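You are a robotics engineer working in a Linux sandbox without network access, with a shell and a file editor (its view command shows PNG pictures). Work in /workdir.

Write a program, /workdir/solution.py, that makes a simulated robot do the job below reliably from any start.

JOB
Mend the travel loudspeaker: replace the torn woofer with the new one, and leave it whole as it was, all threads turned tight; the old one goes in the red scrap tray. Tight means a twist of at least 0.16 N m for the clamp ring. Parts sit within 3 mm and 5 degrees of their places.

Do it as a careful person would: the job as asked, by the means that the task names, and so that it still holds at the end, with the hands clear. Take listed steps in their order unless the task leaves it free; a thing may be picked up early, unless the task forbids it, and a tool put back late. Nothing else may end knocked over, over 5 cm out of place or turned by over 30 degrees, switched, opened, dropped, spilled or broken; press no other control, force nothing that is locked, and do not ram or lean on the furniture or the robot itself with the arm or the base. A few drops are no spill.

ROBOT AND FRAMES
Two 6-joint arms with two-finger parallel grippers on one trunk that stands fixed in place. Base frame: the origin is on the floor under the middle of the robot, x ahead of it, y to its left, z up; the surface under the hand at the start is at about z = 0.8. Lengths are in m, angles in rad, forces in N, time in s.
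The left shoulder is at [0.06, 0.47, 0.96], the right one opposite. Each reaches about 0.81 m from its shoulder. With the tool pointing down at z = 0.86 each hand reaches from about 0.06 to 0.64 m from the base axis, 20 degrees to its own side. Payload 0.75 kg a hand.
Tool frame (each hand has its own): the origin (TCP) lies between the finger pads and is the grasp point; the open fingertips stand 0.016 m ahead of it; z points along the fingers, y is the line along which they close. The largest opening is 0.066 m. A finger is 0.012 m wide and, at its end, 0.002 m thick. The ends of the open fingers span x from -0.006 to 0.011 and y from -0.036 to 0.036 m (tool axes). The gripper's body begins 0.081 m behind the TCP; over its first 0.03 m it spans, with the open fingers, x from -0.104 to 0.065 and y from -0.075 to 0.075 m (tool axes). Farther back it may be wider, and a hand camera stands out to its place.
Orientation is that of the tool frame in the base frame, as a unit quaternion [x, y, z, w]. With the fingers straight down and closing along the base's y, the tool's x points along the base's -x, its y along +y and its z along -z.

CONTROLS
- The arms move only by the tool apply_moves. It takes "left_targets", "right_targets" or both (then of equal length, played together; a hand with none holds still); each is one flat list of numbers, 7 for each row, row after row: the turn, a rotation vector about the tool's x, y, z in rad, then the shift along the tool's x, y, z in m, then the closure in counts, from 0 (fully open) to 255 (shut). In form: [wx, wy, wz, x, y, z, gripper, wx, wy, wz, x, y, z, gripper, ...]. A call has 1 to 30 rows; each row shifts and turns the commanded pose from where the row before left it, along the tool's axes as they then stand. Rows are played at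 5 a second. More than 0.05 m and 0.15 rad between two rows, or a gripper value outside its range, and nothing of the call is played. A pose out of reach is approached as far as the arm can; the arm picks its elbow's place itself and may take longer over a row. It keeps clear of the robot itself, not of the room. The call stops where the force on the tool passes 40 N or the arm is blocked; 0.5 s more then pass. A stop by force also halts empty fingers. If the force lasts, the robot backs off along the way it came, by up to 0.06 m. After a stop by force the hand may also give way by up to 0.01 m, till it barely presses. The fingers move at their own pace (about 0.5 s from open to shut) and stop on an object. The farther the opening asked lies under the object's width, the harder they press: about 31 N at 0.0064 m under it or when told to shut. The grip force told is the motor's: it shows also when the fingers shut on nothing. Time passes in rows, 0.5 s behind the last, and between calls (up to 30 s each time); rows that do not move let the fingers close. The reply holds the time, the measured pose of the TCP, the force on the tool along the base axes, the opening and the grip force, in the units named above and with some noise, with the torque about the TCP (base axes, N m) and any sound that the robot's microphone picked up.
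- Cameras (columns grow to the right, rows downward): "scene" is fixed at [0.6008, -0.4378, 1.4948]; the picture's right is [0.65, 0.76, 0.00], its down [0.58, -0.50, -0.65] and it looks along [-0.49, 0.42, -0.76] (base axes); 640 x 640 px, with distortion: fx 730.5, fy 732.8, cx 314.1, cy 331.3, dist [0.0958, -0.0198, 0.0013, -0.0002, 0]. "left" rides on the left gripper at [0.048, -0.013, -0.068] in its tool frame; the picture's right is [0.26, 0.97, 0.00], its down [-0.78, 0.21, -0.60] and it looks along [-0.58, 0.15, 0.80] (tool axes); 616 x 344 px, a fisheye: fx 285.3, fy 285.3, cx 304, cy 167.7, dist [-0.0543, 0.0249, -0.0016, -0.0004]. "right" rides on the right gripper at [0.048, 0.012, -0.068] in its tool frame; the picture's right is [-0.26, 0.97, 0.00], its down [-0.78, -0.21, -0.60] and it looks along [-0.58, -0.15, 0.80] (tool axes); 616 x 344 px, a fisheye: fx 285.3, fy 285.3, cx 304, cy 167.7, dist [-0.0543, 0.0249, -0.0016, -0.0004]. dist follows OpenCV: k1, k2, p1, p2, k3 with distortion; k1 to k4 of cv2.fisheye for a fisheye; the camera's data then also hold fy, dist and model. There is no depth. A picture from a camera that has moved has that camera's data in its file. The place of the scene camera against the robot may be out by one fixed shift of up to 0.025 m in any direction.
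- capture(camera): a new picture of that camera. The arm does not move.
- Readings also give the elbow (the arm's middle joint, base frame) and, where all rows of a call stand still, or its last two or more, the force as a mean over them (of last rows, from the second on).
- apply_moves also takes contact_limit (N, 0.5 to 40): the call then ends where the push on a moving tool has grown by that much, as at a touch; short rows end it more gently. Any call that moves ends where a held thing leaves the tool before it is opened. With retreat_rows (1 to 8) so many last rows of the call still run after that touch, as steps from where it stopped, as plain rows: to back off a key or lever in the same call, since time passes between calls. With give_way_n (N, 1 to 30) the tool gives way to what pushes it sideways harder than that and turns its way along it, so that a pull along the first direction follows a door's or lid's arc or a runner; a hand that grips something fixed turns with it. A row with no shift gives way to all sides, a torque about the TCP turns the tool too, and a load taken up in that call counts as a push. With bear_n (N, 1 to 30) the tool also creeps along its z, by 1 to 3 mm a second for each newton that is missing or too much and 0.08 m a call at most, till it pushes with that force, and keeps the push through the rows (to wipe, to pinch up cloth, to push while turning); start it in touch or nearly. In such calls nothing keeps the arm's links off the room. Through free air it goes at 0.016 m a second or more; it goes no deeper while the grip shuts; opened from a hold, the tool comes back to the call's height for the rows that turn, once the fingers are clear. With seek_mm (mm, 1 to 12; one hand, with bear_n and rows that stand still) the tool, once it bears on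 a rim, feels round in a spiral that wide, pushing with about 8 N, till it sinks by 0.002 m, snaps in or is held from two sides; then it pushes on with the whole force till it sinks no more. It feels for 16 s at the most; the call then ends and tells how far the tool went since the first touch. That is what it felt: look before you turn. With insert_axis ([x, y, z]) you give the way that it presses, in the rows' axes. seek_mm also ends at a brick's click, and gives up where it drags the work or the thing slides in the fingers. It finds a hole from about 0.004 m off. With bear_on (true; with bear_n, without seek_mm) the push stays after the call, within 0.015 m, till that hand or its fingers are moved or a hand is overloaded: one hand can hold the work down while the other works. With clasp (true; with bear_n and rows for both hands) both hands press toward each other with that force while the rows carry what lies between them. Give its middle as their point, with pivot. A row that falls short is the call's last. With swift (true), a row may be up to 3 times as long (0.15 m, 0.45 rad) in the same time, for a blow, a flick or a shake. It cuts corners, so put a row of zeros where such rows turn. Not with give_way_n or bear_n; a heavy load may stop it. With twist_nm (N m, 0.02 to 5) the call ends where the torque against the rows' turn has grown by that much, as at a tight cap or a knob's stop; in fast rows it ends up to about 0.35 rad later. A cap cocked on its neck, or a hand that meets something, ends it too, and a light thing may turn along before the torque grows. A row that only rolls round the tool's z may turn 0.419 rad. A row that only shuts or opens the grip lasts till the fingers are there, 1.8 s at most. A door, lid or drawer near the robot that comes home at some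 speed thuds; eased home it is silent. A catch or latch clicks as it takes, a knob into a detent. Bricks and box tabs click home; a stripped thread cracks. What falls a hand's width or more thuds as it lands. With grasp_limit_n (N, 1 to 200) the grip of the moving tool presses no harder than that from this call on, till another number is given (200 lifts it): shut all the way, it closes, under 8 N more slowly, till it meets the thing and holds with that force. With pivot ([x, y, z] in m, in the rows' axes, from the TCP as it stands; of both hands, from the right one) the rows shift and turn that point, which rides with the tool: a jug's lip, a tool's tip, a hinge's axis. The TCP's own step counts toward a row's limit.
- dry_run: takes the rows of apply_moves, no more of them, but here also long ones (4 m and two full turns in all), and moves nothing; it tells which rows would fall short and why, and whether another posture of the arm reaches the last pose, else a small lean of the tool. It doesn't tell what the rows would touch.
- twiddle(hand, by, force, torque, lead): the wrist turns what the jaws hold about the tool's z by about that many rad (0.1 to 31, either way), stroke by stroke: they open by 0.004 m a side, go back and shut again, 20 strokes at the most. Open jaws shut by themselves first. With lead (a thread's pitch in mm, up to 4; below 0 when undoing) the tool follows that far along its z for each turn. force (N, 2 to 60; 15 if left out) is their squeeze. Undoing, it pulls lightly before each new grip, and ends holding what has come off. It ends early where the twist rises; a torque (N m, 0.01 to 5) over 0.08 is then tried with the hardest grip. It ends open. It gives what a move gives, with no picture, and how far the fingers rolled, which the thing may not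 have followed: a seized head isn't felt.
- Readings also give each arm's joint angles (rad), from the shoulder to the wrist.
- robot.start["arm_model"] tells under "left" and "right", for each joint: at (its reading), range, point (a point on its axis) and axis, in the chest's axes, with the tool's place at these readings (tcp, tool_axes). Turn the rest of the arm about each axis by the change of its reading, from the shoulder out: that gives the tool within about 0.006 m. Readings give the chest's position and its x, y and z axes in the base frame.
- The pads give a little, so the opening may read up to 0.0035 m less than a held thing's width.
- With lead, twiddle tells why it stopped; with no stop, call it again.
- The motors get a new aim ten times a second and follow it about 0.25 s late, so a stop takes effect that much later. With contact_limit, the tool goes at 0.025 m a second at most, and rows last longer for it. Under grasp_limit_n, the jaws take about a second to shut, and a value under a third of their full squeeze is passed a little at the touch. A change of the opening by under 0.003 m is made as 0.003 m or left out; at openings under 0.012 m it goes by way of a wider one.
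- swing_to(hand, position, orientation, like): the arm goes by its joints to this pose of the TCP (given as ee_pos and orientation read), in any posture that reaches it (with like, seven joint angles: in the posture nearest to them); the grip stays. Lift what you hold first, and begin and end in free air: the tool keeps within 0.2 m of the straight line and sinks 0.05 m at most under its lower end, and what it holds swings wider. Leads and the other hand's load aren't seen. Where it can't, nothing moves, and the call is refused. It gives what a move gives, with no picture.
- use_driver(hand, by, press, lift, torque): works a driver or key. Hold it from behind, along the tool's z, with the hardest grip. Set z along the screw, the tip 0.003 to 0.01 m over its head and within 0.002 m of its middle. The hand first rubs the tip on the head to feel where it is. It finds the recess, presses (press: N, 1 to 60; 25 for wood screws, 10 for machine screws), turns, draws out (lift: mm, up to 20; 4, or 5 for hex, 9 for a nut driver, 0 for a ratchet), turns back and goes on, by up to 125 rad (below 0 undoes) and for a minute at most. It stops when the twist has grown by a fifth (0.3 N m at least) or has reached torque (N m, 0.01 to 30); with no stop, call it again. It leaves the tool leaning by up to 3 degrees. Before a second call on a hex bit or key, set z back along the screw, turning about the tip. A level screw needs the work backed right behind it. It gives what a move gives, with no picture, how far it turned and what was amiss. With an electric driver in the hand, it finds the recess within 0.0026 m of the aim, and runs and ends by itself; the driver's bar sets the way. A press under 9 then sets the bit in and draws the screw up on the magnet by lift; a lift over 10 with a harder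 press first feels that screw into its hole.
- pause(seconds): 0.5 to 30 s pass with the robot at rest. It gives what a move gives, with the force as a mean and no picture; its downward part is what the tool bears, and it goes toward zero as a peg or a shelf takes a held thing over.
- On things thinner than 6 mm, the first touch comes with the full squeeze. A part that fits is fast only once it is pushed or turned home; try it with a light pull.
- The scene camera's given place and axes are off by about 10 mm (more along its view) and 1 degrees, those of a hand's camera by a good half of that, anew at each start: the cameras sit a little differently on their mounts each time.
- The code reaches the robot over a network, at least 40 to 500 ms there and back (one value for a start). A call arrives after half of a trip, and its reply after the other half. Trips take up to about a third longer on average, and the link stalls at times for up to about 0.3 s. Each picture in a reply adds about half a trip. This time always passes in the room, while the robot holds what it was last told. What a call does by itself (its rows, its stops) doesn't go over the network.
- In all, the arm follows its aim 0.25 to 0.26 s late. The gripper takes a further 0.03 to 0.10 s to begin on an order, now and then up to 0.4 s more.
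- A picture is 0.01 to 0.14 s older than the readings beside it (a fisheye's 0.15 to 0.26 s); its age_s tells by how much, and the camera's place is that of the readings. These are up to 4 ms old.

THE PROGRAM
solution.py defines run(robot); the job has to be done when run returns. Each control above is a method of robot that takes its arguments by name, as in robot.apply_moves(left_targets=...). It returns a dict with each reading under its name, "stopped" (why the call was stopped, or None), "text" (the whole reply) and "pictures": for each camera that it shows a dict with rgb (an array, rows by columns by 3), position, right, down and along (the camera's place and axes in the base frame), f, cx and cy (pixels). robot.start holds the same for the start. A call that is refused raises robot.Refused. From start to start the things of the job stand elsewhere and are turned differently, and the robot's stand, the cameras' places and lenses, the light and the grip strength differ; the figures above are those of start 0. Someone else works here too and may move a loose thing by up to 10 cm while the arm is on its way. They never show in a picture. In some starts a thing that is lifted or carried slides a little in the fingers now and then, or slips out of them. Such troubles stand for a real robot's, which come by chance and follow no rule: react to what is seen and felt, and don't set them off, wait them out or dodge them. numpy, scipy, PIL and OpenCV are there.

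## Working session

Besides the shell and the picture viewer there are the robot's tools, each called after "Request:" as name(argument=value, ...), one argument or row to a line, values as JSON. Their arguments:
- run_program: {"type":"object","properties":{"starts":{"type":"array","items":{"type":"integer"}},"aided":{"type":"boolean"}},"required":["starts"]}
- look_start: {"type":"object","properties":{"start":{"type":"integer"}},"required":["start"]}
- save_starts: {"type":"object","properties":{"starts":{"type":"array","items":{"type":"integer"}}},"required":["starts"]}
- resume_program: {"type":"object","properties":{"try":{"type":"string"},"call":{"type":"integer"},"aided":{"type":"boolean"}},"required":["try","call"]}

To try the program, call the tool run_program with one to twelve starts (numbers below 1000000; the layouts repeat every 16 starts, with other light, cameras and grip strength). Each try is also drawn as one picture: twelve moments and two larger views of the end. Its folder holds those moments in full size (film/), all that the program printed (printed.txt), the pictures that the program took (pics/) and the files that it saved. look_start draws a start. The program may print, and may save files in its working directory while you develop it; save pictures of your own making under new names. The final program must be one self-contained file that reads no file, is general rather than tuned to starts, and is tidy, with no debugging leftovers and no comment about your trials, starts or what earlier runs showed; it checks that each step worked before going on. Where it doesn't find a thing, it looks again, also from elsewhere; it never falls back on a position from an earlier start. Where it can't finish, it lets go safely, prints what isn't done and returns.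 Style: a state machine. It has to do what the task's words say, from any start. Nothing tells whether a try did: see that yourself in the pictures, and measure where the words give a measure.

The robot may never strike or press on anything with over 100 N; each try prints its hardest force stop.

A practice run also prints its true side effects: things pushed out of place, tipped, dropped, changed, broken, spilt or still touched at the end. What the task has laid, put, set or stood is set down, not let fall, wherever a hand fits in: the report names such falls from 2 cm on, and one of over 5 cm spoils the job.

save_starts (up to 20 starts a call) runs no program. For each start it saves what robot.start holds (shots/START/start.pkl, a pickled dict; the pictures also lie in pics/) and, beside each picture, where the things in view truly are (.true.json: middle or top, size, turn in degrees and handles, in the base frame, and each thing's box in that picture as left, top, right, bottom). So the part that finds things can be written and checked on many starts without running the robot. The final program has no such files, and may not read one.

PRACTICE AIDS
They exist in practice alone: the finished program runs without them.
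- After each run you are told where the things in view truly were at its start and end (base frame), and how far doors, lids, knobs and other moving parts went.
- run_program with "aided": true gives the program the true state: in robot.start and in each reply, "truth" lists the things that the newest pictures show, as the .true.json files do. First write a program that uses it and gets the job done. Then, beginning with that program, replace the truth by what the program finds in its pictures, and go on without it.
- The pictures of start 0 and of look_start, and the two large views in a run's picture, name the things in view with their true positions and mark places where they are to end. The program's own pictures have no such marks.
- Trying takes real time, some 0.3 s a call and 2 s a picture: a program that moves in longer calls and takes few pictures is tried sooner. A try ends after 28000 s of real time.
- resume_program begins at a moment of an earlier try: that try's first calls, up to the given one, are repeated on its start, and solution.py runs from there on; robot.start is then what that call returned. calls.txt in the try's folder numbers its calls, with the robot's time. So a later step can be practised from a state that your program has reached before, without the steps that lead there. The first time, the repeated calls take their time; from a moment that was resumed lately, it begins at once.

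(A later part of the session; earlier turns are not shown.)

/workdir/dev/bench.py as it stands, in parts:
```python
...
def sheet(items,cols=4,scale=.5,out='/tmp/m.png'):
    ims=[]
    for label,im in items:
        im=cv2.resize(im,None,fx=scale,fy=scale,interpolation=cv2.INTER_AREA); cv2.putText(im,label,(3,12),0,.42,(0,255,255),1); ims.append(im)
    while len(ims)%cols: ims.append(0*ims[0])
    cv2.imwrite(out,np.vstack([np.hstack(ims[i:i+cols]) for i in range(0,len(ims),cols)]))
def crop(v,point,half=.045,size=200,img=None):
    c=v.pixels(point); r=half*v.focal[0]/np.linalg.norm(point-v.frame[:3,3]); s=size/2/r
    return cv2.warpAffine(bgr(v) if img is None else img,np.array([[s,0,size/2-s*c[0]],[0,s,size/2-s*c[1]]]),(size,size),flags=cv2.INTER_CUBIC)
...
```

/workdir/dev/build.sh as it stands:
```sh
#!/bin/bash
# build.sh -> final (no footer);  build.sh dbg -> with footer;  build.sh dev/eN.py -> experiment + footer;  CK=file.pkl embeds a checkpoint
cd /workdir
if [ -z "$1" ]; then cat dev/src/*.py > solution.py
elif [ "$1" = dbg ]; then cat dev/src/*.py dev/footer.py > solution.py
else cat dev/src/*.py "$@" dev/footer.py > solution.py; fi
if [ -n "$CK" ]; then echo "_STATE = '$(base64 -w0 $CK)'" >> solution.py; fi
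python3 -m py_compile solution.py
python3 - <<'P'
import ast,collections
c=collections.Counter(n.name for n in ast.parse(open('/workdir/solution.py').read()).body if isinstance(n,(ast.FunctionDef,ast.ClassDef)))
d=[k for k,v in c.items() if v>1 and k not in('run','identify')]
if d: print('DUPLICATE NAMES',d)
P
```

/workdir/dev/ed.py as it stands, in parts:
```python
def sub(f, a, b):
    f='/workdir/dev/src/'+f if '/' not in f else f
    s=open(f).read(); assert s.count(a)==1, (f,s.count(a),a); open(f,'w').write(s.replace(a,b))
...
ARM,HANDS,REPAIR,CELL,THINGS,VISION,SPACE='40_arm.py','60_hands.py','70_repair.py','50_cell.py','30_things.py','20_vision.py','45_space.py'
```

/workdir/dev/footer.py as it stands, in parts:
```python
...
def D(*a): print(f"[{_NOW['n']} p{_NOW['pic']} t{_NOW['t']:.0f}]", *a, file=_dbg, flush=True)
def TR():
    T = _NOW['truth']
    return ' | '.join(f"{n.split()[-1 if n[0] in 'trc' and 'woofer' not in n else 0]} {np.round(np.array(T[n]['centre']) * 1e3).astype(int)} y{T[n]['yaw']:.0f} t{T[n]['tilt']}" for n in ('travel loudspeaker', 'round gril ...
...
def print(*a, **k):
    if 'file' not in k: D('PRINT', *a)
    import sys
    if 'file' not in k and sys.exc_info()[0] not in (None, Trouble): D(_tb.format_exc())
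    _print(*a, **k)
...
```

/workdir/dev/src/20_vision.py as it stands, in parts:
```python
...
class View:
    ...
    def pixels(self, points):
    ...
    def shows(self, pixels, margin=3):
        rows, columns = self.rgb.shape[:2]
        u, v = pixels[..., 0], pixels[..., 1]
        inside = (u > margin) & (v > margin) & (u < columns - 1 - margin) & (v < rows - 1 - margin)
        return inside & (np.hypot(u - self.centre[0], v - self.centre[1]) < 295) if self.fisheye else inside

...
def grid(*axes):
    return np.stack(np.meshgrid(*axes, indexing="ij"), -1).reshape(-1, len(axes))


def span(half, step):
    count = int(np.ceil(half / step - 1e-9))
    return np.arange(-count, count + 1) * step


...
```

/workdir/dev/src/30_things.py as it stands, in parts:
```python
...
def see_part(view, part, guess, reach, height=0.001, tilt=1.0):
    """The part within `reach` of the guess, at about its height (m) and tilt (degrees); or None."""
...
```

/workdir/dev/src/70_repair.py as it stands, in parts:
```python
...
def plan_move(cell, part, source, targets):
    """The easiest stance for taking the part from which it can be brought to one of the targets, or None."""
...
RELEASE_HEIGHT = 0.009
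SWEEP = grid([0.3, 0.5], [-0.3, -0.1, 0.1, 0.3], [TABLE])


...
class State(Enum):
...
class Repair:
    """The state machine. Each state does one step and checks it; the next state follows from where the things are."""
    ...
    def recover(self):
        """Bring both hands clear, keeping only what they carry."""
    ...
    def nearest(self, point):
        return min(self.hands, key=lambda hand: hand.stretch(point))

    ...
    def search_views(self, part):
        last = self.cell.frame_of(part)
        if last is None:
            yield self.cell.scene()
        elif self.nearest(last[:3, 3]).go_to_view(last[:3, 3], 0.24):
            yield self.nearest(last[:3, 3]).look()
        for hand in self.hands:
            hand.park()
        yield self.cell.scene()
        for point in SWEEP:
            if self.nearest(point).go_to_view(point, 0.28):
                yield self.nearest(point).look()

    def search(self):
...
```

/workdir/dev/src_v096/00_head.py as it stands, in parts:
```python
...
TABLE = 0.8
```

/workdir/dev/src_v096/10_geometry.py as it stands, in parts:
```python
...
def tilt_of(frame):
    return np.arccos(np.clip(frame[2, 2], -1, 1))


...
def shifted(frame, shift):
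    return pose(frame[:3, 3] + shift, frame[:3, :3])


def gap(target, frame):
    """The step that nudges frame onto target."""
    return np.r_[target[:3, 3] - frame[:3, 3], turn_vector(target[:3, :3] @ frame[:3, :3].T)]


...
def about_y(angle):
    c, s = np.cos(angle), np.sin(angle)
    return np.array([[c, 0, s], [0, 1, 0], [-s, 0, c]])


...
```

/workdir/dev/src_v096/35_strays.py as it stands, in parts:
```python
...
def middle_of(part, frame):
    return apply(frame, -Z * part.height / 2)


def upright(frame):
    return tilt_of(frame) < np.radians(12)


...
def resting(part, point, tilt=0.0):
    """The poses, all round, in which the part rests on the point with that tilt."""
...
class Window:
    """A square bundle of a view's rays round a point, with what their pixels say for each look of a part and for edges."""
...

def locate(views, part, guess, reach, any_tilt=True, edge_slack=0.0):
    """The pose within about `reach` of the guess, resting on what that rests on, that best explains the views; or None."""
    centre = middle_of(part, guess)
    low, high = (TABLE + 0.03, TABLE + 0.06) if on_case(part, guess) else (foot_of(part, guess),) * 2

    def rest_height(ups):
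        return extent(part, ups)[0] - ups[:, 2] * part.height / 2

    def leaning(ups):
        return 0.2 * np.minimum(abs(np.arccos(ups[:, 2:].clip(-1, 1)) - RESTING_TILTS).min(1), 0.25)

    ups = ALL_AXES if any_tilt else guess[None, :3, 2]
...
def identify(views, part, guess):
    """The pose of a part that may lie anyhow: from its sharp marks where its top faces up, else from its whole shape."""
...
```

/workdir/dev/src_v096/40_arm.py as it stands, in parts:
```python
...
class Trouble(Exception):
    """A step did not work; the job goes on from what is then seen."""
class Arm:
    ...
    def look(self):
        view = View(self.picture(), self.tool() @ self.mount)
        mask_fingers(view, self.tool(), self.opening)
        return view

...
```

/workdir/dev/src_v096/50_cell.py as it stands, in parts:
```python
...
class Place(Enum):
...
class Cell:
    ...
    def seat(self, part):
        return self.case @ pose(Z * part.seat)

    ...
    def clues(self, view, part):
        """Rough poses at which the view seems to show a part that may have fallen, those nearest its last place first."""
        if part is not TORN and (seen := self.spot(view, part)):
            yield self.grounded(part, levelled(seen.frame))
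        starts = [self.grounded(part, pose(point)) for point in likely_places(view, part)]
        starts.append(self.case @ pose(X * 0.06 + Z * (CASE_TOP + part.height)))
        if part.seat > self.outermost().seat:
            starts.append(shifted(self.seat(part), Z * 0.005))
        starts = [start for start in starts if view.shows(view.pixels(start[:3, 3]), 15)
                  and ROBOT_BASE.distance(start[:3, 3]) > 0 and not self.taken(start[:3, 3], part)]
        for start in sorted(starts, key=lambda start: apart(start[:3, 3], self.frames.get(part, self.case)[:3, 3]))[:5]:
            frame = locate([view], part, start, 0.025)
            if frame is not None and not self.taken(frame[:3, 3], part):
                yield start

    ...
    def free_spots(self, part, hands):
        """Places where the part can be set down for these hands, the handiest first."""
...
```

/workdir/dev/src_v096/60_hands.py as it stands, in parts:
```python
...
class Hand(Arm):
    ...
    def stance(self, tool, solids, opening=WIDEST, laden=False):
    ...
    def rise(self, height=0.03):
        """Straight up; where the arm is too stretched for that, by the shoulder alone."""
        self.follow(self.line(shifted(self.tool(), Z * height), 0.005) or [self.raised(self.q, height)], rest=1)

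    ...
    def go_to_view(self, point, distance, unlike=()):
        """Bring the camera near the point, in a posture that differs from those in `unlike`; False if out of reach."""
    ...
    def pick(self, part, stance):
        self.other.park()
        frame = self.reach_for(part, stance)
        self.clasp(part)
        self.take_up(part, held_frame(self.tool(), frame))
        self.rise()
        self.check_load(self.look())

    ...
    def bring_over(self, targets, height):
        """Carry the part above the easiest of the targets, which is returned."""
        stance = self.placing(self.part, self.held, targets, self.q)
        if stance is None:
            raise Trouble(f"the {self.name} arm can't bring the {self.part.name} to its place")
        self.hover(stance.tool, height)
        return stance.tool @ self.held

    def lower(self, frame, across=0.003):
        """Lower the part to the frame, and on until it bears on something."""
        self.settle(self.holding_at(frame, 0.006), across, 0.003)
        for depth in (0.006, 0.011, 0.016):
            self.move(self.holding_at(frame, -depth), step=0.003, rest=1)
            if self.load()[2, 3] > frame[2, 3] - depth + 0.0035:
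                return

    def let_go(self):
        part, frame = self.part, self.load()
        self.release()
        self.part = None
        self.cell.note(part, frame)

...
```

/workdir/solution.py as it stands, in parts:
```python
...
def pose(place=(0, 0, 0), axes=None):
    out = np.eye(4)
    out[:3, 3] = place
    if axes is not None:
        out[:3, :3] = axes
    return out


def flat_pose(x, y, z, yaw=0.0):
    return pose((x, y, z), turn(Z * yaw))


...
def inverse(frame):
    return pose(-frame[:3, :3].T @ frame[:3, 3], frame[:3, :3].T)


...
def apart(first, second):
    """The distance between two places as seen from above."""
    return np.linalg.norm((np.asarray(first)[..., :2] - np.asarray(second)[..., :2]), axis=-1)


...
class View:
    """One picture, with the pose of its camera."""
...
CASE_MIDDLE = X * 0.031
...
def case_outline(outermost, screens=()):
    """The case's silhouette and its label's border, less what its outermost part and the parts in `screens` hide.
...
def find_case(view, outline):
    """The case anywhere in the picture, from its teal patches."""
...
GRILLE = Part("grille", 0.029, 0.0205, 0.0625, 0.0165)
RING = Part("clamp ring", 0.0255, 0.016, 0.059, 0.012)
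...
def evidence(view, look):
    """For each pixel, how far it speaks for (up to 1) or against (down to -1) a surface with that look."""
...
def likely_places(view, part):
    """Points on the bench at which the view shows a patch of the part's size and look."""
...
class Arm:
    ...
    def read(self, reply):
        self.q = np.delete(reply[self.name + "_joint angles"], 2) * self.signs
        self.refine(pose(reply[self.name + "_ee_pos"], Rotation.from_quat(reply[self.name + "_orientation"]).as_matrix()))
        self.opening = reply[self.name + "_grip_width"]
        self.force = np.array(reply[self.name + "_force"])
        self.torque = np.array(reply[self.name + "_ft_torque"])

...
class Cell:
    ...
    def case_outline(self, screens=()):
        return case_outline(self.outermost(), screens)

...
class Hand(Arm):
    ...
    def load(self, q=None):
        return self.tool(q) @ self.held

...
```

```bash
cd /workdir; cat dev/mkset.py | head -40; echo ----; cat dev/tset.py; ls -la dev/*.pkl dev/*.npz 2>/dev/null; cat runs/098_start145/pics/080_left.json | head -c 600; echo; sed -n '58,76p' runs/098_start145/calls.txt | tr '\n' ';'
```

```text
# mkset.py RUNS... : adds views of static parts (and false clues) to /tmp/set.pkl
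exec(open('/workdir/dev/bench.py').read())
rng=np.random.default_rng(0); out=[]
def pack(v): return dict(rgb=v.rgb.astype(np.uint8),**{k:v.__dict__[k] for k in ('focal','centre','dist','fisheye','frame')},clear=v.clear>.5)
for r in runs(*sys.argv[1:]):
  V=load_run(r)
  for part in (TORN,NEW,RING,GRILLE):
    groups={}
    for p in V:
        T,v=p['truth'],p['view']
        if NAMES[part] not in T or p['opening']<.06: continue
        t=T[NAMES[part]]; c=np.array(t['centre']); rim=v.pixels(c+circle(12)*part.radius)
        covered=any(NAMES[o] in T and o!=part and apart(T[NAMES[o]]['centre'],c)<.02 and T[NAMES[o]]['centre'][2]>c[2] for o in (GRILLE,RING))
        if not covered and (v.shows(rim)*sample(v.clear,rim)).mean()>.7 and np.linalg.norm(c-v.frame[:3,3])<.3 and c[2]<.87 and unit(v.frame[:3,3]-c)[2]>.65:
            groups.setdefault((*np.round(c/.004),round(t['tilt']/8)),[]).append((p,c,t['tilt']))
    for key,g in groups.items():
        odd=g[0][2]>10
        if not odd and rng.random()>(.45 if part is TORN else .2): continue
        for i in rng.permutation(len(g))[:6 if odd else 1]:
            p,c,tilt=g[i]; d=unit(p['view'].frame[:3,3]-c)
            others=[o[0] for o in g if unit(o[0]['view'].frame[:3,3]-c)@d<.95 and o[0]['arm']==p['arm']]
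            views=[p]+([others[rng.integers(len(others))]] if others else [])
            out.append(dict(part=part.name,run=r,pics=[q['pic'] for q in views],views=[pack(q['view']) for q in views],c=c,tilt=tilt))
    n=0
    for i in rng.permutation(len(V))[:6]:
        p=V[i]; T,v=p['truth'],p['view']
        if NAMES[part] not in T or p['opening']<.06 or n: continue
        c=np.array(T[NAMES[part]]['centre'])
        lp=[x for x in likely_places(v,part) if all(apart(x,T[NAMES[o]]['centre'])>.05 for o in (TORN,NEW,RING,GRILLE) if NAMES[o] in T) and v.shows(v.pixels(x),15) and x[0]>.2 and np.linalg.norm(x-v.frame[:3,3])<.35]
        if lp and rng.random()<.6: out.append(dict(part=part.name,run=r,pics=[p['pic']],views=[pack(v)],c=lp[rng.integers(len(lp))],tilt=None)); n+=1
  del V
pickle.dump(out,open('/tmp/set.pkl','wb')); print(len(out),Counter((o['part'],o['tilt'] if o['tilt'] is None else round(o['tilt']/10)*10,len(o['views'])) for o in out))
----
# tset.py : locate() on /tmp/set.pkl
exec(open('/workdir/dev/bench.py').read())
import multiprocessing as mp
S=pickle.load(open('/tmp/set.pkl','rb')); PARTS={p.name:p for p in (TORN,NEW,RING,GRILLE)}
def unpack(d):
    v=View.__new__(View); v.__dict__.update(d); v.rgb=v.rgb.astype(np.float32); v.clear=v.clear.astype(np.float32); return v
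def draw(v,part,f,c):
    im=bgr(v)
    for r,d,_ in PROFILES[part]:
        if d<2 or d>15.5:
            for u in v.pixels(apply(f,circle(20)*r*1e-3-Z*d*1e-3)): cv2.circle(im,tuple(np.round(u).astype(int).tolist()),0,(255,0,255) if d<2 else (0,255,0),-1)
    return crop(v,c,.04,130,img=im)
def one(a):
    i,n=a; o=S[i]; part=PARTS[o['part']]; vs=[unpack(d) for d in o['views'][:n]]; t0=time.time()
    g=pose(o['c']+Z*part.height/2+[.005,-.005,0]); f=identify(vs,part,g)
    bad=(f is not None) if o['tilt'] is None else (f is None or abs(np.degrees(tilt_of(f))-o['tilt'])>10 or np.linalg.norm(middle_of(part,f)-o['c'])>.016)
    return dict(i=i,n=n,part=part.name,tilt=o['tilt'],bad=bad,got=None if f is None else round(np.degrees(tilt_of(f))),t=time.time()-t0,im=draw(vs[0],part,g if f is None else f,o['c']))
if __name__=='__main__':
    cv2.setNumThreads(1)
    jobs=[(i,n) for i,o in enumerate(S) for n in range(1,len(o['views'])+1) if not sys.argv[1:] or o['part'][0] in sys.argv[1]]
    R=mp.Pool(2).map(one,jobs,4)
    print(sorted(Counter((r['part'][0],'F' if r['tilt'] is None else r['n'],bool(r['bad'])) for r in R).items(),key=str))
    sheet([(f"{r['part'][0]}{r['i']}/{r['n']} {r['tilt']}>{r['got']}",r['im']) for r in R if r['bad']][:30],10,1)
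-rw-r--r-- 1 agent agent 5900 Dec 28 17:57 dev/finger.pkl
{"position": [0.4486, 0.0494, 0.9839], "right": [-0.0981, -0.9922, 0.0773], "down": [-0.9899, 0.1052, 0.0949], "along": [-0.1023, -0.0673, -0.9925], "f": 285.3, "cx": 304.0, "cy": 167.7, "fy": 285.3, "dist": [-0.0543, 0.0249, -0.0016, -0.0004], "model": "fisheye", "age_s": 0.218}
58 111.3 s capture;59 126.0 s apply_moves;60 126.2 s capture;61 134.1 s apply_moves;62 134.2 s capture;63 137.3 s apply_moves;64 137.4 s capture;65 154.2 s apply_moves;66 157.2 s apply_moves;67 157.3 s capture;68 161.0 s apply_moves;69 161.1 s capture;70 172.4 s apply_moves;71 178.3 s apply_moves;72 178.5 s capture;73 188.9 s apply_moves;74 189.0 s capture;75 201.2 s apply_moves;76 204.4 s apply_moves;
```

```bash
cd /workdir; dev/build.sh dbg; cat > /tmp/g.py <<'E'
exec(open('/workdir/dev/bench.py').read())
d='/workdir/runs/098_start145/pics/'
case=flat_pose(.316,-.037,.8,np.radians(-57))@pose(-CASE_MIDDLE); c=np.array([.445,.028,.81])
items=[]
for n in ('074_left','077_scene','080_left','082_left','107_right','111_left','121_left','140_right'):
    p=json.load(open(d+n+'.json')); p['rgb']=cv2.imread(d+n+'.png')[...,::-1]; v=View(p)
    s=find_case(v,case_outline(RING))
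    if s: v.frame=case@inverse(s.frame)@v.frame
    ev=((evidence(v,'holes')+1)*127).astype(np.uint8); em=((evidence(v,'metal')+1)*110).astype(np.uint8)
    items.append((n+('' if s else ' raw'),crop(v,c,.05,190)))
    items.append(('holes',crop(v,c,.05,190,cv2.cvtColor(ev,cv2.COLOR_GRAY2BGR))))
    print(n,bool(s),[np.round(x[:2],3).tolist() for x in likely_places(v,GRILLE) if apart(x,c)<.05])
sheet(items,8,1.0)
E
python3 /tmp/g.py
```

```text
074_left True []
077_scene True [[0.46, 0.028]]
080_left False [[0.444, 0.036]]
082_left True [[0.448, 0.032]]
107_right False []
111_left True []
121_left True []
140_right True []
```

View /tmp/m.png

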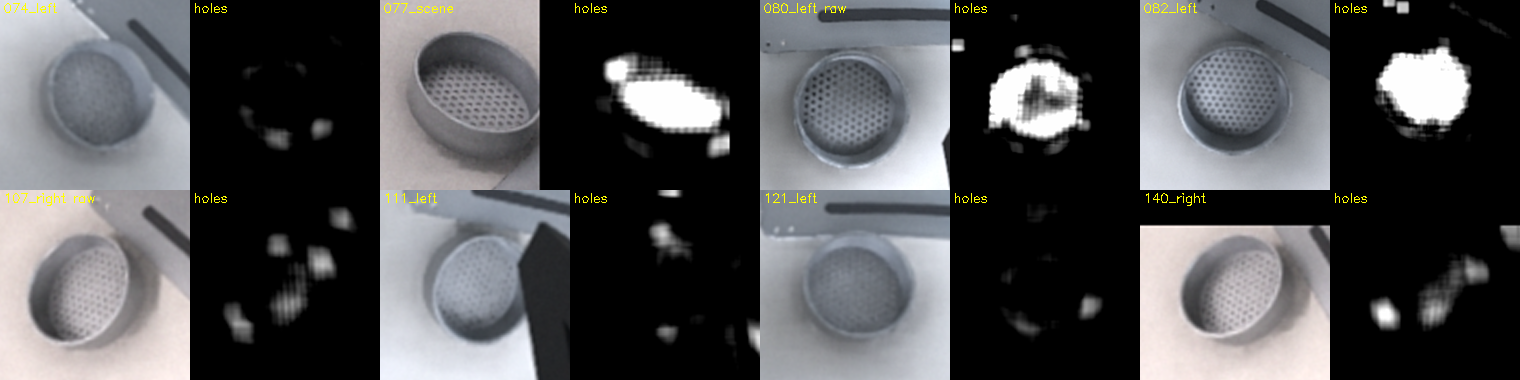

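Request:
run_program(
  starts=[145],
  aided=true,
)

```text
start 145: the program ran to its end; ended at 646 s after 391 calls; force stops 0; side effects: none; picture: runs/099_start145/film.png
truly, at the start (base frame, m): travel loudspeaker middle [0.316, -0.037, 0.824], turned -57.0 degrees; new woofer middle [0.266, -0.24, 0.812], turned 141.0 degrees; clamp ring middle [0.299, -0.011, 0.851], turned -57.0 degrees; round grille middle [0.299, -0.011, 0.852], turned -57.0 degrees; torn woofer middle [0.299, -0.011, 0.843], turned -57.0 degrees; red scrap tray top [0.29, 0.14, 0.804], turned -87.0 degrees; scrap tray middle [0.29, 0.14, 0.812], turned -87.0 degrees; index card middle [0.54, 0.165, 0.801], turned 0.0 degrees; bottom cover middle [0.601, -0.1, 0.802], turned -88.0 degrees; screw tray middle [0.55, -0.405, 0.804], turned -90.0 degrees; fault note middle [0.61, 0.02, 0.802], turned -82.0 degrees; rubber stamp middle [0.645, 0.135, 0.833], turned -90.0 degrees; battery link middle [0.574, -0.439, 0.804], turned -82.0 degrees; right-channel speaker middle [0.652, -0.392, 0.805], turned -90.0 degrees; ink pad middle [0.7, 0.195, 0.805], turned -90.0 degrees
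truly, at the end (base frame, m): travel loudspeaker middle [0.315, -0.035, 0.824], turned -57.0 degrees; new woofer middle [0.299, -0.008, 0.843], turned 136.0 degrees; clamp ring middle [0.299, -0.009, 0.851], turned 18.0 degrees; round grille middle [0.299, -0.009, 0.852], turned -57.0 degrees; torn woofer middle [0.292, 0.137, 0.816], turned -57.0 degrees; red scrap tray top [0.291, 0.138, 0.804], turned -87.0 degrees; screw tray middle [0.55, -0.405, 0.804], turned -90.0 degrees; battery link middle [0.574, -0.439, 0.804], turned -82.0 degrees; right-channel speaker middle [0.652, -0.392, 0.805], turned -90.0 degrees; laptop middle [0.613, -0.7, 0.813], turned -90.0 degrees; port board middle [0.682, -0.542, 0.817], turned -90.0 degrees; scrap tray middle [0.291, 0.138, 0.812], turned -87.0 degrees; laptop lid middle [0.611, -0.7, 0.802], turned to -0.0 degrees (shut 0.0, open 125.0); index card middle [0.54, 0.165, 0.801], turned 0.0 degrees
truly, parts that move: laptop lid turns from 0 (shut) to 125 (open) degrees: -0 at the start, -0 to -0 on the way, -0 at the end; glue drying box power key slides from 0 (shut) to 2 (open) mm: -0 at the start, -0 to -0 on the way, -0 at the end
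The loudspeaker is mended.
```

```bash
cd /workdir; dev/build.sh; cat > /tmp/g.py <<'E'
exec(open('/workdir/dev/bench.py').read())
d='/workdir/runs/098_start145/pics/'
case=flat_pose(.316,-.037,.8,np.radians(-57))@pose(-CASE_MIDDLE); c=np.array([.445,.028,.81])
def load(n):
    p=json.load(open(d+n+'.json')); p['rgb']=cv2.imread(d+n+'.png')[...,::-1]; v=View(p)
    s=find_case(v,case_outline(RING))
    if s and 'scene' in n: v.frame=shifted(v.frame,gap(case,s.frame)[:3])
    elif s: v.frame=case@inverse(s.frame)@v.frame
    return v
_m=Window.match
def m(s,a,b):
    r=_m(s,a,b); print('   match',np.round(r,2),np.round(a,3),round(np.degrees(np.arccos(b[2])))); return r
Window.match=m
g=pose(np.array([.46,.028,.8205]))
for n in ('077_scene','123_scene','159_scene','215_scene'):
    v=load(n); lp=[x for x in likely_places(v,GRILLE) if apart(x,c)<.05]; print(n,[(np.round(x,3),v.pixels(x),v.shows(v.pixels(x+Z*.005),15)) for x in lp],len(likely_places(v,GRILLE)))
    for x in lp: print('  ',locate([v],GRILLE,pose(x+Z*.0055),.025) is not None)
a,b=load('080_left'),load('082_left')
p=json.load(open(d+'082_left.json')); p['rgb']=b.rgb; a.frame=b.frame@inverse(View(p).frame)@a.frame
for vs in ([a],[b],[a,b]):
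    for gg in (g,pose(np.array([.447,.03,.8205]))):
        f=identify(vs,GRILLE,gg); print(len(vs),None if f is None else (middle_of(GRILLE,f),np.degrees(tilt_of(f))))
for n in ('161_left','163_left','217_right','219_right'):
    v=load(n); print(n,v.frame[:3,3])
E
python3 /tmp/g.py
```

```text
077_scene [(array([0.46 , 0.028, 0.815]), array([622.046, 545.237]), np.True_)] 6
   match [0.21 0.03] [0.454 0.01  0.829] 94
   True
123_scene [(array([0.464, 0.028, 0.815]), array([626.266, 548.495]), np.False_)] 6
   match [0.2  0.08] [0.453 0.009 0.829] 95
   True
159_scene [(array([0.46 , 0.028, 0.815]), array([622.148, 545.37 ]), np.True_)] 5
   match [0.21 0.03] [0.452 0.009 0.83 ] 94
   True
215_scene [(array([0.46 , 0.028, 0.815]), array([621.978, 545.22 ]), np.True_)] 6
   match [0.2  0.05] [0.448 0.024 0.811] 177
   True
   match [ 0.14 -0.07] [0.475 0.017 0.83 ] 76
1 None
   match [ 0.14 -0.1 ] [0.469 0.003 0.829] 89
1 None
   match [ 0.18 -0.16] [0.448 0.029 0.814] 172
1 (array([0.448, 0.029, 0.814]), np.float64(171.8128676031256))
   match [ 0.16 -0.16] [0.448 0.03  0.813] 173
1 None
   match [ 0.15 -0.06] [0.478 0.011 0.83 ] 96
   match [ 0.15 -0.2 ] [0.478 0.011 0.83 ] 96
2 None
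   match [ 0.15 -0.11] [0.454 0.032 0.83 ] 94
   match [ 0.15 -0.21] [0.454 0.032 0.83 ] 94
2 None
161_left [0.174 0.141 0.981]
163_left [0.185 0.174 0.982]
217_right [ 0.323 -0.257  1.079]
219_right [ 0.318 -0.125  1.076]
```

```bash
cd /workdir; cat dev/e46.py; cat >> /tmp/g.py <<'E'
print('---- lattice')
for v in (a,b):
    for z in (.802,.8205):
        for off in ([0,0],[.015,0],[0,-.02]):
            s=see_part(v,GRILLE,pose(np.array([.447+off[0],.03+off[1],z])),.025)
            print(z,off,None if s is None else (s.frame[:3,3],round(np.degrees(tilt_of(s.frame)),1),s.support))
E
python3 /tmp/g.py | sed -n '/lattice/,$p'; sed -n '/def stand_up/,/def drag_clear/p' dev/src/70_repair.py; sed -n '/^def grasp_pose/,/^def pinch_pose/p;/^def held_frame/,/^$/p' dev/src/45_space.py
```

```text
# lay the new woofer face down again and again, and let the program stand it up
PATIENCE = 22
_C = dict(n=0); CYCLES = 4
def flip(self):
    cell = self.cell; rng = np.random.default_rng(_NOW['n'])
    global LEANS
    for tilt in (1.2, 2.62):
        source = cell.frames[NEW]; keep, LEANS = LEANS, np.radians([-45, 45])
        if tilt < 2 and not upright(source): LEANS = keep; continue
        spots = list(islice(cell.free_spots(NEW, [self.nearest(source[:3, 3])]), 120))
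        for k in rng.permutation(len(spots))[:12]:
            if stance := plan_move(cell, NEW, source, resting(NEW, spots[k], tilt)): break
        LEANS = keep
        if not stance: raise Trouble('no flip plan')
        hand = stance.hand; hand.pick(NEW, stance)
        target = hand.bring_over(resting(NEW, spots[k], tilt), 0.03); hand.lower(target); hand.let_go(); hand.rise()
        cell.where[NEW] = Place.UNKNOWN; self.search(); D('FLIPPED', tilt, TR())
def pull_grille(self):
    _C['n'] += 1
    try: flip(self)
    except Trouble as e: D('harness', e); self.recover()
Repair.pull_grille = pull_grille
_due = Repair.due
def due(self):
    d = [s for s in _due(self) if s is not State.SLIDE]
    return [] if d[0] is State.PULL_GRILLE and _C['n'] >= CYCLES else d
Repair.due = due
---- lattice
0.802 [0, 0] None
0.802 [0.015, 0] None
0.802 [0, -0.02] None
0.8205 [0, 0] None
0.8205 [0.015, 0] None
0.8205 [0, -0.02] None
0.802 [0, 0] (array([0.444, 0.028, 0.802]), np.float64(1.3), 86)
0.802 [0.015, 0] (array([0.444, 0.028, 0.802]), np.float64(1.3), 86)
0.802 [0, -0.02] (array([0.444, 0.028, 0.802]), np.float64(1.3), 86)
0.8205 [0, 0] (array([0.444, 0.028, 0.802]), np.float64(1.3), 86)
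0.8205 [0.015, 0] (array([0.444, 0.028, 0.802]), np.float64(1.3), 86)
0.8205 [0, -0.02] (array([0.444, 0.028, 0.802]), np.float64(1.3), 86)
    def stand_up(self):
        """A part that can't be righted as it lies takes more passes: it is first laid on its edge, or on open bench."""
        cell = self.cell
        part = next(filter(cell.astray, (GRILLE, RING, NEW)))
        source = cell.frames[part]
        for tilt in (0.0, ON_EDGE, tilt_of(source)):
            for spot in islice(cell.free_spots(part, [self.nearest(source[:3, 3])]), 8):
                if stance := plan_move(cell, part, source, resting(part, spot, tilt)):
                    stance.hand.pick(part, stance)
                    stance.hand.put_down([stance.hand], lambda poses: [each for each in poses if can_be_righted(cell, part, each)])
                    cell.where[part] = Place.UNKNOWN
                    return
        self.drag_clear(part)

    def drag_clear(self, part):
def grasp_pose(part, frame, axes, across=0.003):
    """The tool's pose when it holds the part by the end that faces it, `across` along the pads' width.
    A woofer is held by its flange however it lies, since fingers slide off its basket."""
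    face, up = frame[:3, 3], frame[:3, 2]
    depth = grip = part.grip if upright(frame) else max(part.grip, 0.0095)
    if up @ axes[:, 2] > 0:
        face, up = face - up * part.height, -up
        depth = part.height if part in (NEW, TORN) else grip
    pad = np.array([across, 0.0, TIP[2] - grip / 2])
    return placed(face - up * (depth + (lowest_corner(axes, up) - pad) @ (up @ axes)), axes, pad)


def pinch_pose(part, frame, axes):
def held_frame(tool, frame):
    """The part's frame in the tool's. One that isn't upright counts as turned with its y along the tool's."""
    held = inverse(tool) @ frame
    return held if upright(frame) else held @ flat_pose(0, 0, 0, wrap(np.arctan2(-held[1, 0], held[1, 1]), np.pi))
```

```bash
cd /workdir; cp -r dev/src dev/src_v097; python3 - <<'E'
exec(open('dev/ed.py').read())
S='35_strays.py'
sub(S,'''def locate(views, part, guess, reach, any_tilt=True, edge_slack=0.0):
    """The pose within about `reach` of the guess, resting on what that rests on, that best explains the views; or None."""
    centre = middle_of(part, guess)
''','''def see_upturned(views, point, reach):
    """The pose of the grille lying on its face, from the holes that show inside it; or None."""
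    for view in views:
        seen = see_part(view, GRILLE, flat_pose(*point[:2], TABLE + 0.002, 0), reach)
        if seen and upright(seen.frame) and seen.frame[2, 3] < TABLE + GRILLE.height / 2:
            return pose(seen.frame[:3, 3] - Z * 0.002, about_y(np.pi))
    return None


def locate(views, part, guess, reach, any_tilt=True, edge_slack=0.0):
    """The pose within about `reach` of the guess, resting on what that rests on, that best explains the views; or None."""
    centre = middle_of(part, guess)
    if part is GRILLE and (upturned := see_upturned(views, centre, reach)) is not None:
        return upturned
''')
sub(CELL,"view.shows(view.pixels(start[:3, 3]), 15)","view.shows(view.pixels(start[:3, 3]), 5)")
sub(REPAIR,'''SWEEP = grid([0.3, 0.5], [-0.3, -0.1, 0.1, 0.3], [TABLE])
''','''SWEEPS = {0.28: grid([0.3, 0.5], span(0.3, 0.2)[1:] - 0.1, [TABLE]),       # where to look, from how far
          0.17: grid([0.26, 0.38, 0.5], span(0.36, 0.12), [TABLE])}
''')
sub(REPAIR,"span(0.3, 0.2)[1:] - 0.1","[-0.3, -0.1, 0.1, 0.3]")
sub(REPAIR,'''        for point in SWEEP:
            if self.nearest(point).go_to_view(point, 0.28):
                yield self.nearest(point).look()
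''','''        for distance, points in SWEEPS.items():
            for point in points if last is None else points[apart(points, last[:3, 3]).argsort()]:
                if self.nearest(point).go_to_view(point, distance):
                    yield self.nearest(point).look()
''')
E
grep -n "def flat_pose" -A3 dev/src/10_geometry.py; grep -n "def apart" -A3 dev/src/10_geometry.py
cat > dev/e51.py <<'E'


# lay the grille on its face again and again, forget where it is, and let the program find it and stand it up
PATIENCE = 22
_C = dict(n=0); CYCLES = 2
def flip(self):
    cell = self.cell; rng = np.random.default_rng(_NOW['n'])
    global LEANS
    for tilt in (np.pi / 2, 2.8):
        source = cell.frames[GRILLE]; keep, LEANS = LEANS, np.radians([-45, 45])
        if tilt < 2 and not upright(source): LEANS = keep; continue
        spots = list(islice(cell.free_spots(GRILLE, [self.nearest(source[:3, 3])]), 120)); stance = None
        for k in rng.permutation(len(spots))[:12]:
            targets = resting(GRILLE, spots[k], tilt)
            if stance := plan_move(cell, GRILLE, source, targets): break
        LEANS = keep
        if not stance: raise Trouble('no flip plan')
        hand = stance.hand; hand.pick(GRILLE, stance)
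        target = hand.bring_over(targets, 0.03); hand.lower(target); hand.let_go(); hand.rise()
        cell.where[GRILLE] = Place.UNKNOWN
        if tilt > 2: cell.frames[GRILLE] = cell.seat(GRILLE)
        D('FLIPPED', tilt, TR()); self.search()
def unscrew(self):
    _C['n'] += 1
    try: flip(self)
    except Trouble as e: D('harness', e); self.recover()
Repair.unscrew = unscrew
_due = Repair.due
def due(self):
    d = _due(self)
    return [] if d[0] is State.UNSCREW and _C['n'] >= CYCLES else d
Repair.due = due
E
dev/build.sh dev/e51.py
```

```text
27:def flat_pose(x, y, z, yaw=0.0):
28-    return pose((x, y, z), turn(Z * yaw))
29-
30-
70:def apart(first, second):
71-    """The distance between two places as seen from above."""
72-    return np.linalg.norm((np.asarray(first)[..., :2] - np.asarray(second)[..., :2]), axis=-1)
73-
```

Request:
run_program(
  starts=[145,130,131,134,135,136],
  aided=true,
)

```text
start 145: the program ran to its end; ended at 118 s after 63 calls; force stops 0; side effects: none; picture: runs/100_start145/film.png
truly, at the start (base frame, m): travel loudspeaker middle [0.316, -0.037, 0.824], turned -57.0 degrees; new woofer middle [0.266, -0.24, 0.812], turned 141.0 degrees; clamp ring middle [0.299, -0.011, 0.851], turned -57.0 degrees; round grille middle [0.299, -0.011, 0.852], turned -57.0 degrees; torn woofer middle [0.299, -0.011, 0.843], turned -57.0 degrees; red scrap tray top [0.29, 0.14, 0.804], turned -87.0 degrees; scrap tray middle [0.29, 0.14, 0.812], turned -87.0 degrees; index card middle [0.54, 0.165, 0.801], turned 0.0 degrees; bottom cover middle [0.601, -0.1, 0.802], turned -88.0 degrees; screw tray middle [0.55, -0.405, 0.804], turned -90.0 degrees; fault note middle [0.61, 0.02, 0.802], turned -82.0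 degrees; rubber stamp middle [0.645, 0.135, 0.833], turned -90.0 degrees; battery link middle [0.574, -0.439, 0.804], turned -82.0 degrees; right-channel speaker middle [0.652, -0.392, 0.805], turned -90.0 degrees; ink pad middle [0.7, 0.195, 0.805], turned -90.0 degrees
truly, at the end (base frame, m): travel loudspeaker middle [0.316, -0.037, 0.824], turned -57.0 degrees; new woofer middle [0.266, -0.24, 0.812], turned 141.0 degrees; clamp ring middle [0.299, -0.011, 0.851], turned -57.0 degrees; round grille middle [0.371, 0.043, 0.81], turned -60.0 degrees; torn woofer middle [0.299, -0.011, 0.843], turned -57.0 degrees; scrap tray middle [0.29, 0.14, 0.812], turned -87.0 degrees; index card middle [0.54, 0.165, 0.801], turned 0.0 degrees; fault note middle [0.61, 0.02, 0.802], turned -82.0 degrees; bottom cover middle [0.601, -0.1, 0.802], turned -88.0 degrees; screw tray middle [0.55, -0.405, 0.804], turned -90.0 degrees; battery link middle [0.574, -0.439, 0.804], turned -82.0 degrees; right-channel speaker middle [0.652, -0.392, 0.805], turned -90.0 degrees; laptop middle [0.613, -0.7, 0.813], turned -90.0 degrees; port board middle [0.682, -0.542, 0.817], turned -90.0 degrees; laptop lid middle [0.611, -0.7, 0.802], turned to -0.0 degrees (shut 0.0, open 125.0); glue drying box power key middle [0.795, -0.027, 0.836], slid to -0.0 (shut 0.0, open 0.002)
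truly, parts that move: laptop lid turns from 0 (shut) to 125 (open) degrees: -0 at the start, -0 to -0 on the way, -0 at the end; glue drying box power key slides from 0 (shut) to 2 (open) mm: -0 at the start, -0 to -0 on the way, -0 at the end
The loudspeaker is mended.

start 130: the program ran to its end; ended at 130 s after 66 calls; force stops 0; side effects: none; picture: runs/100_start130/film.png
truly, at the start (base frame, m): travel loudspeaker middle [0.403, -0.09, 0.824], turned -89.0 degrees; new woofer middle [0.324, -0.035, 0.812], turned -145.0 degrees; clamp ring middle [0.403, -0.059, 0.851], turned -89.0 degrees; round grille middle [0.403, -0.059, 0.852], turned -89.0 degrees; torn woofer middle [0.403, -0.059, 0.843], turned -89.0 degrees; red scrap tray top [0.32, 0.127, 0.804], turned 135.0 degrees; scrap tray middle [0.32, 0.127, 0.812], turned 135.0 degrees
truly, at the end (base frame, m): travel loudspeaker middle [0.403, -0.09, 0.824], turned -89.0 degrees; new woofer middle [0.324, -0.035, 0.812], turned -145.0 degrees; clamp ring middle [0.403, -0.059, 0.851], turned -89.0 degrees; round grille middle [0.365, 0.025, 0.81], turned -90.0 degrees; torn woofer middle [0.403, -0.059, 0.843], turned -89.0 degrees; scrap tray middle [0.32, 0.127, 0.812], turned 135.0 degrees; index card middle [0.59, 0.215, 0.801], turned 0.0 degrees; bottom cover middle [0.651, -0.05, 0.802], turned -88.0 degrees; fault note middle [0.66, 0.07, 0.802], turned -82.0 degrees; rubber stamp middle [0.695, 0.185, 0.833], turned -90.0 degrees; screw tray middle [0.6, -0.355, 0.804], turned -90.0 degrees; battery link middle [0.624, -0.389, 0.804], turned -82.0 degrees; board screw middle [0.614, -0.328, 0.805], turned -50.0 degrees; board screw middle [0.614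, -0.309, 0.805], turned -90.0 degrees; board screw middle [0.63, -0.332, 0.805], turned 30.0 degrees; board screw middle [0.63, -0.313, 0.805], turned -10.0 degrees
truly, parts that move: laptop lid turns from 0 (shut) to 125 (open) degrees: -0 at the start, -0 to -0 on the way, -0 at the end
The loudspeaker is mended.

start 131: the program ran to its end; ended at 5246 s after 1418 calls; force stops 0; side effects: none; picture: runs/100_start131/film.png
truly, at the start (base frame, m): travel loudspeaker middle [0.392, 0.09, 0.824], turned -43.0 degrees; new woofer middle [0.422, -0.028, 0.812], turned -83.0 degrees; clamp ring middle [0.369, 0.111, 0.851], turned -43.0 degrees; round grille middle [0.369, 0.111, 0.852], turned -43.0 degrees; torn woofer middle [0.369, 0.111, 0.843], turned -43.0 degrees; red scrap tray top [0.34, 0.24, 0.804], turned -87.0 degrees; scrap tray middle [0.34, 0.24, 0.812], turned -87.0 degrees; index card middle [0.59, 0.265, 0.801], turned 0.0 degrees; rubber stamp middle [0.695, 0.235, 0.833], turned -90.0 degrees; fault note middle [0.66, 0.12, 0.802], turned -82.0 degrees; ink pad middle [0.75, 0.295, 0.805], turned -90.0 degrees; bottom cover middle [0.651, 0.0, 0.802], turned -88.0 degrees
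truly, at the end (base frame, m): travel loudspeaker middle [0.392, 0.09, 0.824], turned -43.0 degrees; new woofer middle [0.422, -0.028, 0.812], turned -83.0 degrees; clamp ring middle [0.369, 0.111, 0.851], turned -43.0 degrees; round grille middle [0.285, 0.097, 0.828], turned 164.0 degrees; torn woofer middle [0.369, 0.111, 0.843], turned -43.0 degrees; red scrap tray top [0.34, 0.24, 0.804], turned -87.0 degrees; scrap tray middle [0.34, 0.24, 0.812], turned -87.0 degrees; screw tray middle [0.6, -0.305, 0.804], turned -90.0 degrees; battery link middle [0.624, -0.339, 0.804], turned -82.0 degrees; laptop middle [0.663, -0.6, 0.813], turned -90.0 degrees; index card middle [0.59, 0.265, 0.801], turned 0.0 degrees; laptop lid middle [0.661, -0.6, 0.802], turned to -0.0 degrees (shut 0.0, open 125.0); port board middle [0.732, -0.442, 0.817], turned -90.0 degrees; left-channel speaker middle [0.684, -0.653, 0.825], turned -59.0 degrees
truly, parts that move: laptop lid turns from 0 (shut) to 125 (open) degrees: -0 at the start, -0 to -0 on the way, -0 at the end; glue drying box power key slides from 0 (shut) to 2 (open) mm: -0 at the start, -0 to -0 on the way, -0 at the end; glue drying box lid turns from 0 (shut) to 100 (open) degrees: -0 at the start, -0 to -0 on the way, -0 at the end; desk lamp switch slides from 0 (shut) to 2 (open) mm: -0 at the start, -0 to -0 on the way, -0 at the end; kitchen scale tare button slides from 0 (shut) to 2 (open) mm: -0 at the start, -0 to -0 on the way, -0 at the end
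stand a fallen part on the bench: the grille is not where it was
find a thing: the grille is nowhere to be seen
find a thing: the grille is nowhere to be seen
find a thing: the grille is nowhere to be seen
find a thing: the grille is nowhere to be seen
stand a fallen part on the bench: the grille is not where it was
find a thing: the grille is nowhere to be seen
find a thing: the grille is nowhere to be seen
Not done: find a thing; unscrew the clamp ring; put the torn woofer in the scrap tray; put the new woofer in; set the clamp ring on its thread; turn the clamp ring tight; set the grille on; press the grille home; check the work.

start 134: the program ran to its end; ended at 4470 s after 1102 calls; force stops 0; side effects: none; picture: runs/100_start134/film.png
truly, at the start (base frame, m): travel loudspeaker middle [0.36, -0.161, 0.824], turned -75.0 degrees; new woofer middle [0.262, -0.065, 0.812], turned 167.0 degrees; clamp ring middle [0.352, -0.132, 0.851], turned -75.0 degrees; round grille middle [0.352, -0.132, 0.852], turned -75.0 degrees; torn woofer middle [0.352, -0.132, 0.843], turned -75.0 degrees; red scrap tray top [0.326, 0.034, 0.804], turned 96.0 degrees; scrap tray middle [0.326, 0.034, 0.812], turned 96.0 degrees; screw tray middle [0.55, -0.355, 0.804], turned -90.0 degrees; battery link middle [0.574, -0.389, 0.804], turned -82.0 degrees; bottom cover middle [0.601, -0.05, 0.802], turned -88.0 degrees; index card middle [0.54, 0.215, 0.801], turned 0.0 degrees; fault note middle [0.61, 0.07, 0.802], turned -82.0 degrees; right-channel speaker middle [0.652, -0.342, 0.805], turned -90.0 degrees
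truly, at the end (base frame, m): travel loudspeaker middle [0.36, -0.162, 0.824], turned -75.0 degrees; new woofer middle [0.262, -0.065, 0.812], turned 167.0 degrees; clamp ring middle [0.352, -0.132, 0.851], turned -74.0 degrees; round grille middle [0.436, -0.054, 0.829], turned -180.0 degrees; torn woofer middle [0.352, -0.132, 0.843], turned -75.0 degrees; red scrap tray top [0.326, 0.034, 0.804], turned 96.0 degrees; screw tray middle [0.55, -0.355, 0.804], turned -90.0 degrees; battery link middle [0.574, -0.389, 0.804], turned -82.0 degrees; laptop middle [0.613, -0.65, 0.813], turned -90.0 degrees; laptop lid middle [0.611, -0.65, 0.802], turned to -0.0 degrees (shut 0.0, open 125.0); index card middle [0.54, 0.215, 0.801], turned 0.0 degrees; port board middle [0.682, -0.492, 0.817], turned -90.0 degrees; right-channel speaker middle [0.652, -0.342, 0.805], turned -90.0 degrees; left-channel speaker middle [0.634, -0.703, 0.825], turned -59.0 degrees
truly, parts that move: laptop lid turns from 0 (shut) to 125 (open) degrees: -0 at the start, -0 to -0 on the way, -0 at the end; glue drying box lid turns from 0 (shut) to 100 (open) degrees: -0 at the start, -0 to -0 on the way, -0 at the end; glue drying box power key slides from 0 (shut) to 2 (open) mm: -0 at the start, -0 to -0 on the way, -0 at the end; desk lamp switch slides from 0 (shut) to 2 (open) mm: -0 at the start, -0 to -0 on the way, -0 at the end
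find a thing: the grille is nowhere to be seen
find a thing: the grille is nowhere to be seen
find a thing: the grille is nowhere to be seen
find a thing: the grille is nowhere to be seen
find a thing: the grille is nowhere to be seen
find a thing: the grille is nowhere to be seen
Not done: find a thing; unscrew the clamp ring; put the torn woofer in the scrap tray; put the new woofer in; set the clamp ring on its thread; turn the clamp ring tight; set the grille on; press the grille home; check the work.

start 135: the program ran to its end; ended at 137 s after 67 calls; force stops 0; side effects: none; picture: runs/100_start135/film.png
truly, at the start (base frame, m): travel loudspeaker middle [0.281, -0.079, 0.824], turned -51.0 degrees; new woofer middle [0.247, -0.197, 0.812], turned 12.0 degrees; clamp ring middle [0.261, -0.055, 0.851], turned -51.0 degrees; round grille middle [0.261, -0.055, 0.852], turned -51.0 degrees; torn woofer middle [0.262, -0.055, 0.843], turned -51.0 degrees; red scrap tray top [0.29, 0.14, 0.804], turned -87.0 degrees; scrap tray middle [0.29, 0.14, 0.812], turned -87.0 degrees; screw tray middle [0.55, -0.405, 0.804], turned -90.0 degrees; bottom cover middle [0.601, -0.1, 0.802], turned -88.0 degrees; battery link middle [0.574, -0.439, 0.804], turned -82.0 degrees; index card middle [0.54, 0.165, 0.801], turned 0.0 degrees; right-channel speaker middle [0.652, -0.392, 0.805], turned -90.0 degrees; fault note middle [0.61, 0.02, 0.802], turned -82.0 degrees
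truly, at the end (base frame, m): travel loudspeaker middle [0.281, -0.079, 0.824], turned -51.0 degrees; new woofer middle [0.247, -0.197, 0.812], turned 12.0 degrees; clamp ring middle [0.262, -0.055, 0.851], turned -51.0 degrees; round grille middle [0.332, 0.007, 0.81], turned -62.0 degrees; torn woofer middle [0.262, -0.055, 0.843], turned -51.0 degrees; red scrap tray top [0.29, 0.14, 0.804], turned -87.0 degrees; scrap tray middle [0.29, 0.14, 0.812], turned -87.0 degrees; fault note middle [0.61, 0.02, 0.802], turned -82.0 degrees; bottom cover middle [0.601, -0.1, 0.802], turned -88.0 degrees; screw tray middle [0.55, -0.405, 0.804], turned -90.0 degrees; battery link middle [0.574, -0.439, 0.804], turned -82.0 degrees; right-channel speaker middle [0.652, -0.392, 0.805], turned -90.0 degrees; laptop middle [0.613, -0.7, 0.813], turned -90.0 degrees; port board middle [0.682, -0.542, 0.817], turned -90.0 degrees; laptop lid middle [0.611, -0.7, 0.802], turned to -0.0 degrees (shut 0.0, open 125.0)
truly, parts that move: laptop lid turns from 0 (shut) to 125 (open) degrees: -0 at the start, -0 to -0 on the way, -0 at the end
The loudspeaker is mended.

start 136: the program ran to its end; ended at 131 s after 62 calls; force stops 0; side effects: none; picture: runs/100_start136/film.png
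truly, at the start (base frame, m): travel loudspeaker middle [0.359, -0.045, 0.824], turned -19.0 degrees; new woofer middle [0.354, -0.183, 0.812], turned 61.0 degrees; clamp ring middle [0.33, -0.035, 0.851], turned -19.0 degrees; round grille middle [0.33, -0.035, 0.852], turned -19.0 degrees; torn woofer middle [0.33, -0.035, 0.843], turned -19.0 degrees; red scrap tray top [0.29, 0.19, 0.804], turned -87.0 degrees; scrap tray middle [0.29, 0.19, 0.812], turned -87.0 degrees; bottom cover middle [0.601, -0.05, 0.802], turned -88.0 degrees; screw tray middle [0.55, -0.355, 0.804], turned -90.0 degrees; index card middle [0.54, 0.215, 0.801], turned 0.0 degrees; fault note middle [0.61, 0.07, 0.802], turned -82.0 degrees; right-channel speaker middle [0.652, -0.342, 0.805], turned -90.0 degrees; rubber stamp middle [0.645, 0.185, 0.833], turned -90.0 degrees
truly, at the end (base frame, m): travel loudspeaker middle [0.359, -0.045, 0.824], turned -19.0 degrees; new woofer middle [0.354, -0.183, 0.812], turned 61.0 degrees; clamp ring middle [0.33, -0.035, 0.851], turned -19.0 degrees; round grille middle [0.263, 0.017, 0.81], turned 0.0 degrees; torn woofer middle [0.33, -0.035, 0.843], turned -19.0 degrees; red scrap tray top [0.29, 0.19, 0.804], turned -87.0 degrees; scrap tray middle [0.29, 0.19, 0.812], turned -87.0 degrees; screw tray middle [0.55, -0.355, 0.804], turned -90.0 degrees; battery link middle [0.574, -0.389, 0.804], turned -82.0 degrees; index card middle [0.54, 0.215, 0.801], turned 0.0 degrees; bottom cover middle [0.601, -0.05, 0.802], turned -88.0 degrees; fault note middle [0.61, 0.07, 0.802], turned -82.0 degrees; laptop middle [0.613, -0.65, 0.813], turned -90.0 degrees; laptop lid middle [0.611, -0.65, 0.802], turned to -0.0 degrees (shut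 0.0, open 125.0); right-channel speaker middle [0.652, -0.342, 0.805], turned -90.0 degrees; port board middle [0.682, -0.492, 0.817], turned -90.0 degrees
truly, parts that move: laptop lid turns from 0 (shut) to 125 (open) degrees: -0 at the start, -0 to -0 on the way, -0 at the end; glue drying box power key slides from 0 (shut) to 2 (open) mm: -0 at the start, -0 to -0 on the way, -0 at the end
The loudspeaker is mended.
```

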